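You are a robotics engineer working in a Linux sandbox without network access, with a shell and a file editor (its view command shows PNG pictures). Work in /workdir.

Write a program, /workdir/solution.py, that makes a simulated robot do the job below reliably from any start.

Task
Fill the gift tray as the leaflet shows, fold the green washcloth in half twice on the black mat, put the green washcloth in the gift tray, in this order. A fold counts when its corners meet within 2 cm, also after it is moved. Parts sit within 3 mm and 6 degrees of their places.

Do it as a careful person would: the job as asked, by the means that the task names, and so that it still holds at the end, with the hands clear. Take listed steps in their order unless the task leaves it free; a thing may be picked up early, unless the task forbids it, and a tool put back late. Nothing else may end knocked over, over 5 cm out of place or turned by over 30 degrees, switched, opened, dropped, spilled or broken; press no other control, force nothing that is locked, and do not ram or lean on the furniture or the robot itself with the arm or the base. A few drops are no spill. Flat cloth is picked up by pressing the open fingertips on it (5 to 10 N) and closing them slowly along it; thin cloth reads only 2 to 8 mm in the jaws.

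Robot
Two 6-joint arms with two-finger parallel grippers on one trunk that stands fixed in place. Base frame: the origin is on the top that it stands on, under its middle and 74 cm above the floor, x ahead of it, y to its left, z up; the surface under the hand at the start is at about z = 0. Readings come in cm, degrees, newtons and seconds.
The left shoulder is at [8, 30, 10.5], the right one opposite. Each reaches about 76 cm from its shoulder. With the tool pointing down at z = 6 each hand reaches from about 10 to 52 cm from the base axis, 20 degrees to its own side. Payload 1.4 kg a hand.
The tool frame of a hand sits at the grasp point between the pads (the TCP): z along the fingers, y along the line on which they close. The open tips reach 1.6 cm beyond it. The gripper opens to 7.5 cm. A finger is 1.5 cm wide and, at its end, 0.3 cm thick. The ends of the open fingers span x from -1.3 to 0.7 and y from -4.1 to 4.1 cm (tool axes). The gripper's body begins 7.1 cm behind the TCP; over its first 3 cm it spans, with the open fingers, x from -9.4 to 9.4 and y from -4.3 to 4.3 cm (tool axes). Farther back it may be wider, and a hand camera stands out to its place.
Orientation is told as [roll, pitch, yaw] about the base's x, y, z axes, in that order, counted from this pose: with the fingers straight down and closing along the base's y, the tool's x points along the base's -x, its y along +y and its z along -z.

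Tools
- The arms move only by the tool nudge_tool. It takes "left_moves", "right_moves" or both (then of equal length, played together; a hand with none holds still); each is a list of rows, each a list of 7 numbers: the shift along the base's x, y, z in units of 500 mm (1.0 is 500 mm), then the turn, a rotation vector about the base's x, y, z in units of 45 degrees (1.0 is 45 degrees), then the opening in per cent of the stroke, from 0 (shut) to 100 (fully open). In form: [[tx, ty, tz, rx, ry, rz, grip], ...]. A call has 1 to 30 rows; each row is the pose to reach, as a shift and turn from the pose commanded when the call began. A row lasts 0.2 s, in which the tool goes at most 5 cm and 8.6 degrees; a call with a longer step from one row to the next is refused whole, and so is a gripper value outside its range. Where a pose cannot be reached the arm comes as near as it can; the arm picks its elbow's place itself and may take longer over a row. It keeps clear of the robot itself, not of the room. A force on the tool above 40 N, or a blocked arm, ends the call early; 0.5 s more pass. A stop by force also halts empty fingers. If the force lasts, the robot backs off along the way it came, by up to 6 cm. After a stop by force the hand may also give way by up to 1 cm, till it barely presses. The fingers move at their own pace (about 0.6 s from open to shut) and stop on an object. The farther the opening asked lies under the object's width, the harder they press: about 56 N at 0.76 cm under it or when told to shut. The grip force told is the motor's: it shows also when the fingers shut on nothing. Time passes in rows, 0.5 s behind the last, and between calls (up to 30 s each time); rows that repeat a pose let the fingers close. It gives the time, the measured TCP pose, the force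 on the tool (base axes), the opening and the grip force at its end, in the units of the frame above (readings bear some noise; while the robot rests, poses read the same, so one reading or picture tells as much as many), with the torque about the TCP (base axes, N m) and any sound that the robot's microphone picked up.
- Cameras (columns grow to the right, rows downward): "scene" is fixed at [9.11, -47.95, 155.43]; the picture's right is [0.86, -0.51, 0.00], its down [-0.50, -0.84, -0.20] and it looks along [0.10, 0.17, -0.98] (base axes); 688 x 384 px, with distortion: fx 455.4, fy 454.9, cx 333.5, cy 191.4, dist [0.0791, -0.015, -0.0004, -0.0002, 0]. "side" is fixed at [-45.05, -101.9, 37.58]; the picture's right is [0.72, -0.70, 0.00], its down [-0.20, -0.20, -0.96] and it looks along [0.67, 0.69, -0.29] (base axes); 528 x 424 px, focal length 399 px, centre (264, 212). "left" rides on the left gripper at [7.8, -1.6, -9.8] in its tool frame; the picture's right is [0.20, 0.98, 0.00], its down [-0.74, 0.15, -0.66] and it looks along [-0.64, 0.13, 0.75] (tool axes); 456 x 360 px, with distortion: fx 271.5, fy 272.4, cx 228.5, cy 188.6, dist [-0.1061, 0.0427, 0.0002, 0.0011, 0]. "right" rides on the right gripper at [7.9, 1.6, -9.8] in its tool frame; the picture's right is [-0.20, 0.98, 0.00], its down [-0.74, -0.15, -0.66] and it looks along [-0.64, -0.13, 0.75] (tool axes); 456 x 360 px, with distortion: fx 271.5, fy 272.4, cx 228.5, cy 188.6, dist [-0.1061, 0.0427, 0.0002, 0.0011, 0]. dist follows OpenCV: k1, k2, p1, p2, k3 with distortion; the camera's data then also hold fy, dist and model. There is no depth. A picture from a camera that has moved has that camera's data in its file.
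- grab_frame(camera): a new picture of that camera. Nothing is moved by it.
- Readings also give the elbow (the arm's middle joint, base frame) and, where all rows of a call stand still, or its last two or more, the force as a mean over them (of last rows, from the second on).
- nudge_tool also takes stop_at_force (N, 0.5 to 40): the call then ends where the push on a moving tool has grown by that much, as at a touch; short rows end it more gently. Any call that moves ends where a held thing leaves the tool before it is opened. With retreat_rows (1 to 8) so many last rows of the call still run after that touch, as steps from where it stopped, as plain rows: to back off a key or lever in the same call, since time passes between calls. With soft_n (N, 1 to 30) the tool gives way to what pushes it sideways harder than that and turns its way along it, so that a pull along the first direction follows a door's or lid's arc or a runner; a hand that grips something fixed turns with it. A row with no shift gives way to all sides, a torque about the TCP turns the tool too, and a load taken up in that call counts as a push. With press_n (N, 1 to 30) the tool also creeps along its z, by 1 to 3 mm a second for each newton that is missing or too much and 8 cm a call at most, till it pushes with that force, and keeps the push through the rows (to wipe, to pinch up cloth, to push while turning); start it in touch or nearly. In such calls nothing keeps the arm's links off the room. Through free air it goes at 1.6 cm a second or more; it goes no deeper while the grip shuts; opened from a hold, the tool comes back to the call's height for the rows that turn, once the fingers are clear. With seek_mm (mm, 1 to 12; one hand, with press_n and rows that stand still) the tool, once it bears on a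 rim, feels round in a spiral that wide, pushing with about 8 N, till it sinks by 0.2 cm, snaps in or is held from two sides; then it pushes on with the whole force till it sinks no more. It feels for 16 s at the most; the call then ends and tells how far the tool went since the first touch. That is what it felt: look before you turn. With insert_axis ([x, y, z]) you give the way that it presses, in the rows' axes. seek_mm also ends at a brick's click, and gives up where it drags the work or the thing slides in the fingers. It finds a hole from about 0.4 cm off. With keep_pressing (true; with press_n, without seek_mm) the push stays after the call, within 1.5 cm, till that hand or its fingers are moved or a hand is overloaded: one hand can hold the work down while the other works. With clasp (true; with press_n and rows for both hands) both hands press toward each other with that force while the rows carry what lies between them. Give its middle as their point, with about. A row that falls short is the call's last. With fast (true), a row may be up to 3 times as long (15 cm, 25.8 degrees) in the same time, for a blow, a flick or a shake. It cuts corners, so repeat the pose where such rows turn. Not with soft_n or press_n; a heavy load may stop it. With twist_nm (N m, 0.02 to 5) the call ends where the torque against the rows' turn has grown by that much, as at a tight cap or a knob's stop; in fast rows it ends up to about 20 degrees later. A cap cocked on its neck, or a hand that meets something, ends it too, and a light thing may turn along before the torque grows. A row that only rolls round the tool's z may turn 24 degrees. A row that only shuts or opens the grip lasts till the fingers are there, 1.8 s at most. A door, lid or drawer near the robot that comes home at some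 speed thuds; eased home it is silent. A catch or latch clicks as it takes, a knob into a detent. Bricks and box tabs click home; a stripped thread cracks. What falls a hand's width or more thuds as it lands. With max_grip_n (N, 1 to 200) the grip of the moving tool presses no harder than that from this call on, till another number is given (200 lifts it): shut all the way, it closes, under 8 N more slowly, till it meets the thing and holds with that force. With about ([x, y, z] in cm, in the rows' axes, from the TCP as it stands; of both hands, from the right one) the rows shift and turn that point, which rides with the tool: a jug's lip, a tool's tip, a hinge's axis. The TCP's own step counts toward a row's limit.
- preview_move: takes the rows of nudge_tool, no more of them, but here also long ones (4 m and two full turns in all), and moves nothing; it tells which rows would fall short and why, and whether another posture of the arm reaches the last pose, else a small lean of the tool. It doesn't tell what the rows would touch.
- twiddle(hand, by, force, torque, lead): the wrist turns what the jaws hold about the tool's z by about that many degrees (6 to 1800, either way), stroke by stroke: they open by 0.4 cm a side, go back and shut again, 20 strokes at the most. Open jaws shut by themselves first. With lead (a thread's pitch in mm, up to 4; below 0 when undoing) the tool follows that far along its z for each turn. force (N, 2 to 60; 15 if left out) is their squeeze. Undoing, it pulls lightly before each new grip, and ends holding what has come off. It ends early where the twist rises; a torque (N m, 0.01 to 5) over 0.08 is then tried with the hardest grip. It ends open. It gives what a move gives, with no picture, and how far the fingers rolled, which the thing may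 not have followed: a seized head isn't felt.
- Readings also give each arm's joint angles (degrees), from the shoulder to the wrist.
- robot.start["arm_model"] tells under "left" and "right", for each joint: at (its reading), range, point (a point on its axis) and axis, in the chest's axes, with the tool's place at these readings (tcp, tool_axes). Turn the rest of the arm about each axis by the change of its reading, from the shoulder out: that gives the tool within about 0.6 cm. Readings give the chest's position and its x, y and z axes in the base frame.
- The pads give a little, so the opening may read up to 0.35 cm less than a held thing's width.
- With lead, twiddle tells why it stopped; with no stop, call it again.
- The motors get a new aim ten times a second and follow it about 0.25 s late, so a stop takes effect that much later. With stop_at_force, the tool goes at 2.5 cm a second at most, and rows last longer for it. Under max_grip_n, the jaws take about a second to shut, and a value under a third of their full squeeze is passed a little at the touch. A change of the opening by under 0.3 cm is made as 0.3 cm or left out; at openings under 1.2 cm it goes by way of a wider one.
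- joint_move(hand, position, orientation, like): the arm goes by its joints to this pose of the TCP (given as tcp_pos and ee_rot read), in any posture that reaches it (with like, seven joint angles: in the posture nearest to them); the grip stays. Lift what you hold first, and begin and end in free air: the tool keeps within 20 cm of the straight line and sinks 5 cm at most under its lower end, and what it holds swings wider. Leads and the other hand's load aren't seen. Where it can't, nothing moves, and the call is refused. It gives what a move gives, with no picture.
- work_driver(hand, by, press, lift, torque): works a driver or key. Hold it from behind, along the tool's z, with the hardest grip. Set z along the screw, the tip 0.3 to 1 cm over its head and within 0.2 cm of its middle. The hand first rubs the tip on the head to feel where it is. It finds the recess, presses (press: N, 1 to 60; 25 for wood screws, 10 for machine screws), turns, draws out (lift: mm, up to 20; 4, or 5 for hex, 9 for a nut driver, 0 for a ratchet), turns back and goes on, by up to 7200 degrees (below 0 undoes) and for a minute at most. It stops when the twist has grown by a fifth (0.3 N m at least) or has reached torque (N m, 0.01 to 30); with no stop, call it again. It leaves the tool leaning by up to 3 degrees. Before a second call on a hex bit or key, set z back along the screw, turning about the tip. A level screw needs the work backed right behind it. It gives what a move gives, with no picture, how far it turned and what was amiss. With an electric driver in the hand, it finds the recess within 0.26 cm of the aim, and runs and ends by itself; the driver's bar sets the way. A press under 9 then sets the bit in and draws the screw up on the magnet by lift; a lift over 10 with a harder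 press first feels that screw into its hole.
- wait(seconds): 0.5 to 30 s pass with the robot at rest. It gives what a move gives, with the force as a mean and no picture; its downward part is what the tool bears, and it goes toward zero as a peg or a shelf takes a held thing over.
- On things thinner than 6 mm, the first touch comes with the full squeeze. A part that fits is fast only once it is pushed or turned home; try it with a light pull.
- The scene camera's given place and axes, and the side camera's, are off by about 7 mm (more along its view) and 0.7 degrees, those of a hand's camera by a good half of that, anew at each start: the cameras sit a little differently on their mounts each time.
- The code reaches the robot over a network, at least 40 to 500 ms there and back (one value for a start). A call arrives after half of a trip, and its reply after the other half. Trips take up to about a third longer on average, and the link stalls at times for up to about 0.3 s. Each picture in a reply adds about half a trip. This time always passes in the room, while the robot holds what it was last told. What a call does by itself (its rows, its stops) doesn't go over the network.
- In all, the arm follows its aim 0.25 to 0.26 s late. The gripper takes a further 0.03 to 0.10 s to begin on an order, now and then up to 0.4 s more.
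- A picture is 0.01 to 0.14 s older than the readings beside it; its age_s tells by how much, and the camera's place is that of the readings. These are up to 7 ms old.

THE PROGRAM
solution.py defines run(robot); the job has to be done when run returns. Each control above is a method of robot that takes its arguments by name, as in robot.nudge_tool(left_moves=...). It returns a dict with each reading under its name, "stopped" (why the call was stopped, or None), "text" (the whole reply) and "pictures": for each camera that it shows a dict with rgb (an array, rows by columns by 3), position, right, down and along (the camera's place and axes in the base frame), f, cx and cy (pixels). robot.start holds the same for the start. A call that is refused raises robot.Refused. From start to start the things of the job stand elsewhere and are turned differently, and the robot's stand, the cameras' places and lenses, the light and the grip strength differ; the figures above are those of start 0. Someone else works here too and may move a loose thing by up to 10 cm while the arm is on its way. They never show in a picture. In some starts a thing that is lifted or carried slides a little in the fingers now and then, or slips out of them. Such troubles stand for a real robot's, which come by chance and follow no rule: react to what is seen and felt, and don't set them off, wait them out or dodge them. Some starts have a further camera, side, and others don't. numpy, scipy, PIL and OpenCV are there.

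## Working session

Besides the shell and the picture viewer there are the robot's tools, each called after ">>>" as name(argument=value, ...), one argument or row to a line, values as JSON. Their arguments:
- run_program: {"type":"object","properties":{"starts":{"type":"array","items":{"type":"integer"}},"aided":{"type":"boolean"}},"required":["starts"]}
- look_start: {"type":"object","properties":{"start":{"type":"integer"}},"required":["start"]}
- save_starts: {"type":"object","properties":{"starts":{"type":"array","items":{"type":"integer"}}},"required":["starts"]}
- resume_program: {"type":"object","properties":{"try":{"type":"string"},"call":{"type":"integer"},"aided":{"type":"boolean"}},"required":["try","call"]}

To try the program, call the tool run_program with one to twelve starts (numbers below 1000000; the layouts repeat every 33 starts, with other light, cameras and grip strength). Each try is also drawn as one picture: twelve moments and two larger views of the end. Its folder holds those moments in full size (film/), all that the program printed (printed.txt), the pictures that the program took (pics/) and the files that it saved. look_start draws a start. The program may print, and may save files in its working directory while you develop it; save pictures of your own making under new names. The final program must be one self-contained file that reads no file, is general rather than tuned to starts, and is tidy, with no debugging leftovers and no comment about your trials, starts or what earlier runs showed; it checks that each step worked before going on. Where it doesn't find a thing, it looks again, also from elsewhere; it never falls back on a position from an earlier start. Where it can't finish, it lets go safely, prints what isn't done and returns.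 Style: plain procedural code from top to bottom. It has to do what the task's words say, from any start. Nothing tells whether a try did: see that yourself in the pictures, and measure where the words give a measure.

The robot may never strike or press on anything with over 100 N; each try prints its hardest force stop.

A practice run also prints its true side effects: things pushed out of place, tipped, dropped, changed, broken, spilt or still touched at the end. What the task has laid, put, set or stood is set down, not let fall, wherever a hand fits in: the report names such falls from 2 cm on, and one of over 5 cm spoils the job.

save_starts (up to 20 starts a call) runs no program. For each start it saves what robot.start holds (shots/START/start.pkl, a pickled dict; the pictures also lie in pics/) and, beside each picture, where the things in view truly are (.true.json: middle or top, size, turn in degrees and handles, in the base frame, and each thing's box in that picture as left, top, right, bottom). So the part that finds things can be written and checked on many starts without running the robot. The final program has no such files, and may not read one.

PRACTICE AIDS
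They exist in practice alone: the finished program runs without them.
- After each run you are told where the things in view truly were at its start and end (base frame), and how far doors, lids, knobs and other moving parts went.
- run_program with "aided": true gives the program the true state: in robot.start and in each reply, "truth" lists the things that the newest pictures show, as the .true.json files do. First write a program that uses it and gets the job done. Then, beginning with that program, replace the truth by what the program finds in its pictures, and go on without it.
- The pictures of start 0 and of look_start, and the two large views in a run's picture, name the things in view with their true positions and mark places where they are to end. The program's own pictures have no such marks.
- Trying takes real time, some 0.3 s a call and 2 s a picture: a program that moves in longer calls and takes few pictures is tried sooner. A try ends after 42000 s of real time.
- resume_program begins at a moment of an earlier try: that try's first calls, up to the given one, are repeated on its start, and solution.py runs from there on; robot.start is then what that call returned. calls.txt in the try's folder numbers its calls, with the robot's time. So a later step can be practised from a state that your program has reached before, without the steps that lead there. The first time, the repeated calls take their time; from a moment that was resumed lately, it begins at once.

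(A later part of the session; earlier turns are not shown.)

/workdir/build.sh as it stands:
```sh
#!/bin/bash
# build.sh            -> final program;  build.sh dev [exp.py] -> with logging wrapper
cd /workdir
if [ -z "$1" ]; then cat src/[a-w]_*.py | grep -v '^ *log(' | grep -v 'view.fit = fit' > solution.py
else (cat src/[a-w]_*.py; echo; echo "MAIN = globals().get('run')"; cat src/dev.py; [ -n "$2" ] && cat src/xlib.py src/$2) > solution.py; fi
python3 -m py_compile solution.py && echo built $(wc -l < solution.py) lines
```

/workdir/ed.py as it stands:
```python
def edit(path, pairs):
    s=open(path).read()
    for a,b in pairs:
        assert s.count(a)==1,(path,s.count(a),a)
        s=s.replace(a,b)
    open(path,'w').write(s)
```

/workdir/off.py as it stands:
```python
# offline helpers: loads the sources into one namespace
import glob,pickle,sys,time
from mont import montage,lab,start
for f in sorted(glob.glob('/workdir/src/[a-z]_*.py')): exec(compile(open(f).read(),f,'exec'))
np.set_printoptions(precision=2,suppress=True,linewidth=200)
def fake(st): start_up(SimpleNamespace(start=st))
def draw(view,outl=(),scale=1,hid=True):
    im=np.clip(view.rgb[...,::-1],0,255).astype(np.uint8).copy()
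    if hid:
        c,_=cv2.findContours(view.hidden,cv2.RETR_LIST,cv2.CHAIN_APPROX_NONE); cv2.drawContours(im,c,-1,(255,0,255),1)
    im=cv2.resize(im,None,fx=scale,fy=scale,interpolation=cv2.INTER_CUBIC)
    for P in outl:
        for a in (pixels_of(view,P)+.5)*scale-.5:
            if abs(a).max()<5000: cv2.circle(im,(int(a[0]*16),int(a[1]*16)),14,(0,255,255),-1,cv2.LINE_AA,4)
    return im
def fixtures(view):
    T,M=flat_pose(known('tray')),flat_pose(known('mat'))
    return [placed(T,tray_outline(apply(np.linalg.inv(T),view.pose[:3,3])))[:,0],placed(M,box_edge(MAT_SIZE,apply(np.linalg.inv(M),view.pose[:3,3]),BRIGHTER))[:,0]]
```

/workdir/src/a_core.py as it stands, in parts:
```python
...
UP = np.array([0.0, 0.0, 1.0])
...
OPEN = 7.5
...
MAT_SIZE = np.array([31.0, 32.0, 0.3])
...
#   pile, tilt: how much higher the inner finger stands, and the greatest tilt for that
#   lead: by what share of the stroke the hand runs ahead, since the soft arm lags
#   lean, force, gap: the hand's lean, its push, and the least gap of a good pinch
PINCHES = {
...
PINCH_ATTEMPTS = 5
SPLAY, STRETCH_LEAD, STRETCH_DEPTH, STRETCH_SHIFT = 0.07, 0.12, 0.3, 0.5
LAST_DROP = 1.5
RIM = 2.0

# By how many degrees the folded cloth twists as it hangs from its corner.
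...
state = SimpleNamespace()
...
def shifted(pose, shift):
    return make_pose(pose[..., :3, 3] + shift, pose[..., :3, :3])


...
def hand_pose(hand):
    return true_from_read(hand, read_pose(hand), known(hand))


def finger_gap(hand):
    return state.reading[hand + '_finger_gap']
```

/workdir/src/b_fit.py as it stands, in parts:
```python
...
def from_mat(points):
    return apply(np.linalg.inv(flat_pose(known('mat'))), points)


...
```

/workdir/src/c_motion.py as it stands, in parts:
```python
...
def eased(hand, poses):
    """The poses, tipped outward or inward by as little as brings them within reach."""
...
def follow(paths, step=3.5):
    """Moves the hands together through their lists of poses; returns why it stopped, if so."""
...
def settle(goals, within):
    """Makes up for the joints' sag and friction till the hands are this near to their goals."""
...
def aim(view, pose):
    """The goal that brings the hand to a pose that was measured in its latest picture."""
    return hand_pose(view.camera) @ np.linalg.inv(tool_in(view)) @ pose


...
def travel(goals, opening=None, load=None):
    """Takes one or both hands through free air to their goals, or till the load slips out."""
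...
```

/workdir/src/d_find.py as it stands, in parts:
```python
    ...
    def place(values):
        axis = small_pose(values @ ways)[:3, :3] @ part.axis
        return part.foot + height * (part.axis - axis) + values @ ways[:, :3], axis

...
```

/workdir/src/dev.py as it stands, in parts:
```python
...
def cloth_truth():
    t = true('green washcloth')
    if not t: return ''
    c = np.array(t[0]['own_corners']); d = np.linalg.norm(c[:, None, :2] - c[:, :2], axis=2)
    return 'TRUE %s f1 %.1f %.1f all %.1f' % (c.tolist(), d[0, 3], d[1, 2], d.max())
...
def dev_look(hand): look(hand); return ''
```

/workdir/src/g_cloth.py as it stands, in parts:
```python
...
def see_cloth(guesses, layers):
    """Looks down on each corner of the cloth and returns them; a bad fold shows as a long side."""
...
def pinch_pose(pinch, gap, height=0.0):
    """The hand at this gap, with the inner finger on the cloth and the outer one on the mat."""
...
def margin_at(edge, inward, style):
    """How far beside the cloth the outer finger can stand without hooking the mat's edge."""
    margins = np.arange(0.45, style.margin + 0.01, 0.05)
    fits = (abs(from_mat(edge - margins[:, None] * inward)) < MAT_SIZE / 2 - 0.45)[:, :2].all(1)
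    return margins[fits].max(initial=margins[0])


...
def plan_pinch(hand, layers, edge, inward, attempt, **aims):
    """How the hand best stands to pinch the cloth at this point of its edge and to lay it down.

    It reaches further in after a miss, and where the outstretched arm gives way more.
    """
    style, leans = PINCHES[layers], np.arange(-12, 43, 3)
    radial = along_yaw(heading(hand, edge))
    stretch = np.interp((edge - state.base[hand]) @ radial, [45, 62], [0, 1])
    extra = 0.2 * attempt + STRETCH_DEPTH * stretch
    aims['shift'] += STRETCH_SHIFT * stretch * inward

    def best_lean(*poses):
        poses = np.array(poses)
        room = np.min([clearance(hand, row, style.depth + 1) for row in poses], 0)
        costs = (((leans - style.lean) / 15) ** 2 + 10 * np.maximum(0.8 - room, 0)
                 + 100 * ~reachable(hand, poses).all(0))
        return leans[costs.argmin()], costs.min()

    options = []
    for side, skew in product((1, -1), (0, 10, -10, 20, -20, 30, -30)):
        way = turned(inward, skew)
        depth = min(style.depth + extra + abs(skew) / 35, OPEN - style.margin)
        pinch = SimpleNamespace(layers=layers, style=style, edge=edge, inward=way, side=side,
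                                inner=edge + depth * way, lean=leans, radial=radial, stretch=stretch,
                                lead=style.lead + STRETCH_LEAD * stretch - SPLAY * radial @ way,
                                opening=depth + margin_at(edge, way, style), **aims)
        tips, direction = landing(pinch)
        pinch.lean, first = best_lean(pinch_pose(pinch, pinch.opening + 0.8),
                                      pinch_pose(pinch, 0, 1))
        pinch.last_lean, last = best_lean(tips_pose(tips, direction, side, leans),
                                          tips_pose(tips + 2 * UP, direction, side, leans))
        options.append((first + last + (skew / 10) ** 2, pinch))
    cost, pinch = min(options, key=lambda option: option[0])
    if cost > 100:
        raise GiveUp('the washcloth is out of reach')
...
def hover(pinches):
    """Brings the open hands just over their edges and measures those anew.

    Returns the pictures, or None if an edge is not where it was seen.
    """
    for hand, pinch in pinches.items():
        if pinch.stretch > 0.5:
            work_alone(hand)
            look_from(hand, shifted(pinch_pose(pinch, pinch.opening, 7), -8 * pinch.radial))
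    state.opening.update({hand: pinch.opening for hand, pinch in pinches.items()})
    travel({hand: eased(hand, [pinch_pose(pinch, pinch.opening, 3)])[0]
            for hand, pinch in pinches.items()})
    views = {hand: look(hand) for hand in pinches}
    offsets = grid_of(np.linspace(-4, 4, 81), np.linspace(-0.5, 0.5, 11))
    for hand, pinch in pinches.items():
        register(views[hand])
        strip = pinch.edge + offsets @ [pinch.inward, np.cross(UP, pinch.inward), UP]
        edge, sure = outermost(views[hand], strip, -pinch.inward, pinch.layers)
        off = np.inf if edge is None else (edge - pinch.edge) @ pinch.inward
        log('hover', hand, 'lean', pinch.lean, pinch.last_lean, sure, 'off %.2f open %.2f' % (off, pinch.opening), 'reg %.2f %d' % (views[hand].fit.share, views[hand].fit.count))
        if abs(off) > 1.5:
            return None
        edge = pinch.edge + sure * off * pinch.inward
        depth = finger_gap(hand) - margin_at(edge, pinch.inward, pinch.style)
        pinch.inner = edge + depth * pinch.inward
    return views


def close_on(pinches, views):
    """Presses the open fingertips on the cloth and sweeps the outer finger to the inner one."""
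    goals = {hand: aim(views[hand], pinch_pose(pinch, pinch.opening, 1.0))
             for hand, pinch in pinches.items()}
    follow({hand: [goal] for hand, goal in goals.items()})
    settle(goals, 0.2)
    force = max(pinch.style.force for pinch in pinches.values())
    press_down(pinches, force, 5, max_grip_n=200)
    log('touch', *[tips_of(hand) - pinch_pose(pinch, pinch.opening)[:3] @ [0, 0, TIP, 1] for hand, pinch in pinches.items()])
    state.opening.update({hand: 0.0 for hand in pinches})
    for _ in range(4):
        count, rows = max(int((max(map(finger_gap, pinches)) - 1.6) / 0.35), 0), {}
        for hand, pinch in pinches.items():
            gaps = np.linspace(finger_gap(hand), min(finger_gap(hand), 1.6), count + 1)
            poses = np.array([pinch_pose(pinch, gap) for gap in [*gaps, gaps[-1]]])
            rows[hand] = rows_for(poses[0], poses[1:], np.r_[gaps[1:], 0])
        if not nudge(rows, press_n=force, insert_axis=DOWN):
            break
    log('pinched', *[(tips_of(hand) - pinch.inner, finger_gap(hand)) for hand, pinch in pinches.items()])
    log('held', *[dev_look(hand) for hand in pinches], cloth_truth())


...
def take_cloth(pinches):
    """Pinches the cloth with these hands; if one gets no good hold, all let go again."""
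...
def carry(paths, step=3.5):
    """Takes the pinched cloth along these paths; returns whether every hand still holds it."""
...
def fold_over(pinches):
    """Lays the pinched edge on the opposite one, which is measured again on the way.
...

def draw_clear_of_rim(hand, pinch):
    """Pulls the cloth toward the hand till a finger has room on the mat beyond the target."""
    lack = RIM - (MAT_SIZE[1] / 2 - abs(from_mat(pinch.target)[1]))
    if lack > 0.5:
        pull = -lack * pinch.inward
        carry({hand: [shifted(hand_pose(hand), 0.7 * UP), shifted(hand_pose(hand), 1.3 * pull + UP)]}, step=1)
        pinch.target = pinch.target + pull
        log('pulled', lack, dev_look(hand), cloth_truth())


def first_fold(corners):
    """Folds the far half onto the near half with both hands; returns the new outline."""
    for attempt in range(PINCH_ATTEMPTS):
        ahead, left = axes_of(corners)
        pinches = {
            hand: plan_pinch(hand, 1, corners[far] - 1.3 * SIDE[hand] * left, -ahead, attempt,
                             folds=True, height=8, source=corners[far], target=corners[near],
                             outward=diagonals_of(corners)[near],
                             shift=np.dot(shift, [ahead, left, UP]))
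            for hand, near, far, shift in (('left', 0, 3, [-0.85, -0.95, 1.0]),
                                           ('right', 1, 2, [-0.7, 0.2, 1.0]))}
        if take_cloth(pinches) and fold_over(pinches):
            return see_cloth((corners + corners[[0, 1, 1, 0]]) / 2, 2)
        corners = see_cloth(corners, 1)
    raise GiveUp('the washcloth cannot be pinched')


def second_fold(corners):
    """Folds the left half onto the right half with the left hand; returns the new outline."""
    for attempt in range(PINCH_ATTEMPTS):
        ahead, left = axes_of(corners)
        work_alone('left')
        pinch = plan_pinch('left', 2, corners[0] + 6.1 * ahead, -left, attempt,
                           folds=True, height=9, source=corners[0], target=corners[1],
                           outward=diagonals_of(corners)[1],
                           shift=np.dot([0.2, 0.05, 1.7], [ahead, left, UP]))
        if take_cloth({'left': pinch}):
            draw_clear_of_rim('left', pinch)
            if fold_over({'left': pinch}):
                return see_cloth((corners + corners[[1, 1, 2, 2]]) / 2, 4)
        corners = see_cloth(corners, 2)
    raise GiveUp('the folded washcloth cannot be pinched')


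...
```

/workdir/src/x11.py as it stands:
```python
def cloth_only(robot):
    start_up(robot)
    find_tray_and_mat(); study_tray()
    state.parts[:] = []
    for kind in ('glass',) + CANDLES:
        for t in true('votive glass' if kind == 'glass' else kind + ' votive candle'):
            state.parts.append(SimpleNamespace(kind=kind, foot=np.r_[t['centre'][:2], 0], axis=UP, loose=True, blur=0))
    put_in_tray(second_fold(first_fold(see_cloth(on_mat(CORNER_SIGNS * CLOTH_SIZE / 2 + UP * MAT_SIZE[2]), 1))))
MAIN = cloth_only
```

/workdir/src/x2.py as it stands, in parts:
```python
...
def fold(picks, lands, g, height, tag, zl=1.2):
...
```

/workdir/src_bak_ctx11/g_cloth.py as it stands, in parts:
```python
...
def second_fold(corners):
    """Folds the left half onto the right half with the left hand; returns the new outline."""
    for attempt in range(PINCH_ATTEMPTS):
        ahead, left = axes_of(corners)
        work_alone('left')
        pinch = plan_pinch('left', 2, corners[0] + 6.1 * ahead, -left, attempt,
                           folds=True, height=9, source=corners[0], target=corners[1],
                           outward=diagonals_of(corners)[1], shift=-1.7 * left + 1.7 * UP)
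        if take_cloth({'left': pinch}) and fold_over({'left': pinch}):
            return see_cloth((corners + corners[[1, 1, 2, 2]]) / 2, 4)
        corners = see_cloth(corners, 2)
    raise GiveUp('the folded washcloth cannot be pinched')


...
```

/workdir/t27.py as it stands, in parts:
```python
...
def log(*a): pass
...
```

```bash
cd /workdir; cat > e1.py <<'EOF'
from ed import edit
edit('src/g_cloth.py', [
('''def draw_clear_of_rim(hand, pinch):
    """Pulls the cloth toward the hand till a finger has room on the mat beyond the target."""
    lack = RIM - (MAT_SIZE[1] / 2 - abs(from_mat(pinch.target)[1]))
    if lack > 0.5:
        pull = -lack * pinch.inward
        carry({hand: [shifted(hand_pose(hand), 0.7 * UP), shifted(hand_pose(hand), 1.3 * pull + UP)]}, step=1)
        pinch.target = pinch.target + pull
        log('pulled', lack, dev_look(hand), cloth_truth())


''', ''),
('''        if take_cloth({'left': pinch}):
            draw_clear_of_rim('left', pinch)
            if fold_over({'left': pinch}):
                return see_cloth((corners + corners[[1, 1, 2, 2]]) / 2, 4)
''', '''        if take_cloth({'left': pinch}) and fold_over({'left': pinch}):
            return see_cloth((corners + corners[[1, 1, 2, 2]]) / 2, 4)
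'''),
('[0.2, 0.05, 1.7]', '[0.15, 0.1, 1.7]'),
('[-0.85, -0.95, 1.0]', '[-0.7, -0.8, 1.0]'),
('[-0.7, 0.2, 1.0]', '[-0.6, 0.0, 1.0]'),
('''    It reaches further in after a miss, and where the outstretched arm gives way more.
    """''', '''    It reaches further in after a miss, and where the outstretched arm gives way more.
    With little room on the mat it comes down wider, by a spare, so as to miss loose layers.
    """'''),
('''    extra = 0.2 * attempt + STRETCH_DEPTH * stretch
    aims['shift'] += STRETCH_SHIFT * stretch * inward
''', '''    extra = 0.2 * attempt + STRETCHED.depth * stretch
    aims['shift'] += STRETCHED.shift * stretch * inward
'''),
('''        pinch = SimpleNamespace(layers=layers, style=style, edge=edge, inward=way, side=side,
                                inner=edge + depth * way, lean=leans, radial=radial, stretch=stretch,
                                lead=style.lead + STRETCH_LEAD * stretch - SPLAY * radial @ way,
                                opening=depth + margin_at(edge, way, style), **aims)
''', '''        margin = margin_at(edge, way, style)
        pinch = SimpleNamespace(
            layers=layers, style=style, edge=edge, inward=way, side=side, lean=leans,
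            radial=radial, stretch=stretch, inner=edge + depth * way, opening=depth + margin,
            spare=min(SPARE, OPEN - depth - margin) if margin < SPARE else 0.0,
            lead=style.lead + STRETCHED.lead * stretch - SPLAY * radial @ way, **aims)
'''),
('''    state.opening.update({hand: pinch.opening for hand, pinch in pinches.items()})
    travel({hand: eased(hand, [pinch_pose(pinch, pinch.opening, 3)])[0]
''', '''    state.opening.update({hand: pinch.opening + pinch.spare for hand, pinch in pinches.items()})
    travel({hand: eased(hand, [pinch_pose(pinch, state.opening[hand], 3)])[0]
'''),
('''        depth = finger_gap(hand) - margin_at(edge, pinch.inward, pinch.style)
''', '''        depth = finger_gap(hand) - pinch.spare - margin_at(edge, pinch.inward, pinch.style)
'''),
('''    follow({hand: [goal] for hand, goal in goals.items()})
    settle(goals, 0.2)
    force''', '''    if any(pinch.spare for pinch in pinches.values()):
        follow({hand: [aim(views[hand], pinch_pose(pinch, state.opening[hand], 1.0))]
                for hand, pinch in pinches.items()})
        state.opening.update({hand: pinch.opening for hand, pinch in pinches.items()})
    follow({hand: [goal] for hand, goal in goals.items()})
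    settle(goals, 0.2)
    force'''),
("'off %.2f open %.2f' % (off, pinch.opening)", "'off %.2f open %.2f+%.1f' % (off, pinch.opening, pinch.spare)"),
])
edit('src/a_core.py', [
('''#   lead: by what share of the stroke the hand runs ahead, since the soft arm lags
''', '''#   lead: by what share of the stroke the hand runs ahead, since the soft arm lags behind
'''),
('''SPLAY, STRETCH_LEAD, STRETCH_DEPTH, STRETCH_SHIFT = 0.07, 0.12, 0.3, 0.5
LAST_DROP = 1.5
RIM = 2.0
''', '''
# An arm that presses down slides outward, so a stroke toward its base needs this much more lead.
SPLAY = 0.07

# What a fully outstretched arm adds to a pinch's lead and depth, and to the length of the fold.
STRETCHED = SimpleNamespace(lead=0.12, depth=0.3, shift=0.55)

# How much wider the hand comes down where the cloth lies close to the mat's edge.
SPARE = 0.8

# From what height a folded edge sinks straight onto its place.
LAST_DROP = 1.5
'''),
])
EOF
python3 e1.py && ./build.sh && python3 lint.py; cat t27.py | head -50
```

```text
built 2079 lines
unused ['run']
long [] trail []
spacing []
# kinematic dry run of the cloth steps
from t15 import *
import off
G=off.__dict__
def log(*a): pass
G['log']=log; G['TRUE_MAT']=lambda:0; G['dev_look']=lambda h:0; G['cloth_truth']=lambda:''
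class Fake:
    def nudge_tool(s,**k):
        r=dict(state.reading); r['stopped']=None; msg=[]
        for h in SIDE:
            if h+'_moves' not in k: continue
            R=np.array(k[h+'_moves']); o=read_pose(h); assert len(R)<=30
            P=make_pose(o[:3,3]+R[:,:3]*50,Rotation.from_rotvec(R[:,3:6]*45,degrees=True).as_matrix()@o[:3,:3]); A=np.concatenate([[o],P])
            assert np.linalg.norm(np.diff(A[:,:3,3],axis=0),axis=1).max()<=5 and np.linalg.norm(turn_between(A[:-1],A[1:]),axis=1).max()<=8.6
            if 'press_n' in k and not R[:,:6].any(): P=shifted(P,UP*(0.9+(dy_z[0])-apply(P[-1],[0,0,1.4])[2]))
            g=max(R[-1,6]*.075,.8); c=clearance(h,P,max(g,finger_gap(h))); j=np.degrees(joints_of(h,P))
            import inspect; who=[f.function for f in inspect.stack(0)[1:7] if f.function not in('nudge','follow','travel','grip')][:2]
            if c.min()<1.5 or not reachable(h,P).all(): print('  ',who,h,len(R),'clear %.1f at'%c.min(),P[c.argmin(),:3,3],'' if reachable(h,P).all() else j[reachable(h,P).argmin()])
            r[h+'_tcp_pos']=P[-1,:3,3]; r[h+'_ee_rot']=Rotation.from_matrix(P[-1,:3,:3]@POINTING_DOWN).as_euler('xyz',degrees=True); r[h+'_finger_gap']=g
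        N[0]+=len(R)*.2+.7
        return r
dy_z=[0]
for s in (0,13):
    setup(s); N=[0]; dy=30*(s==13); state.robot=Fake()
    state.parts=[SimpleNamespace(kind=k,foot=on_tray(r*[1,1,0]+UP*SEAT_HEIGHT[k]),axis=UP,loose=False,blur=0) for r in RECESSES for k in('glass','blue')]
    G['look']=lambda h:SimpleNamespace(camera=h,pose=hand_pose(h)@camera_in_tool(h),fit=SimpleNamespace(share=1,count=1))
    G['register']=lambda v:True
    G['outermost']=lambda v,g,o,l:(g.mean((0,1)),True)
    pp=plan_pinch
    def spy(*a,**k):
        t=time.time(); p=pp(*a,**k); print(a[0],p.layers,'side',p.side,'in',p.inward[:2],'lean',p.lean,p.last_lean,p.edge,p.opening,*landing(p),'%.1fs'%(time.time()-t)); return p
    G['plan_pinch']=spy
    print('start',s); put_in_tray(second_fold(first_fold(see_cloth(on_mat(CORNER_SIGNS*CLOTH_SIZE/2+UP*MAT_SIZE[2]),1)))); clear_hands(); print('time',N)
    G['plan_pinch']=pp
```

```bash
cd /workdir; ./build.sh dev x11.py; timeout 500 python3 t27.py 2>&1 | tail -40
```

```text
built 2184 lines
start 0
left 1 side 1 in [-1.  0.] lean 18 18 [43.95 14.35  0.3 ] 4.1 [18.15 13.55  1.3 ] [-1.  0.  0.] 0.5s
right 1 side -1 in [-1.  0.] lean 18 18 [ 43.95 -11.35   0.3 ] 4.1 [ 18.25 -11.35   1.3 ] [-1.  0.  0.] 0.5s
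left 2 side 1 in [ 0. -1.] lean 3 3 [21.75 15.65  0.3 ] 4.95 [21.9  -8.95  2.  ] [ 0. -1.  0.] 0.5s
right 4 side -1 in [-0.  1.] lean 6 6 [ 18.05 -12.65   0.3 ] 6.5 [ 25.74 -30.43   1.9 ] [0.09 1.   0.  ] 0.5s
   ['spread_out', 'lay_in_bay'] right 9 clear 0.7 at [ 25.35 -33.23   2.29] 
   ['raise_hands', 'spread_out'] right 4 clear 0.8 at [ 25.35 -33.23   4.04] 
time [114.30000000000003]
start 13
left 1 side -1 in [-1.  0.] lean 18 18 [43.95 44.35  0.3 ] 4.1 [18.15 43.55  1.3 ] [-1.  0.  0.] 0.5s
right 1 side -1 in [-0.94  0.34] lean 36 18 [43.95 18.65  0.3 ] 5.016123184774772 [18.33 20.04  1.3 ] [-0.94 -0.34  0.  ] 0.5s
left 2 side 1 in [ 0. -1.] lean 3 3 [21.75 45.65  0.3 ] 4.95 [21.9  21.05  2.  ] [ 0. -1.  0.] 0.5s
left 4 side -1 in [-0.  1.] lean 6 6 [18.05 17.35  0.3 ] 6.5 [25.74 -0.43  1.9 ] [0.09 1.   0.  ] 0.5s
   ['spread_out', 'lay_in_bay'] left 9 clear 0.7 at [25.35 -3.23  2.29] 
   ['raise_hands', 'spread_out'] left 4 clear 0.8 at [25.35 -3.23  4.04] 
time [120.79999999999998]
```

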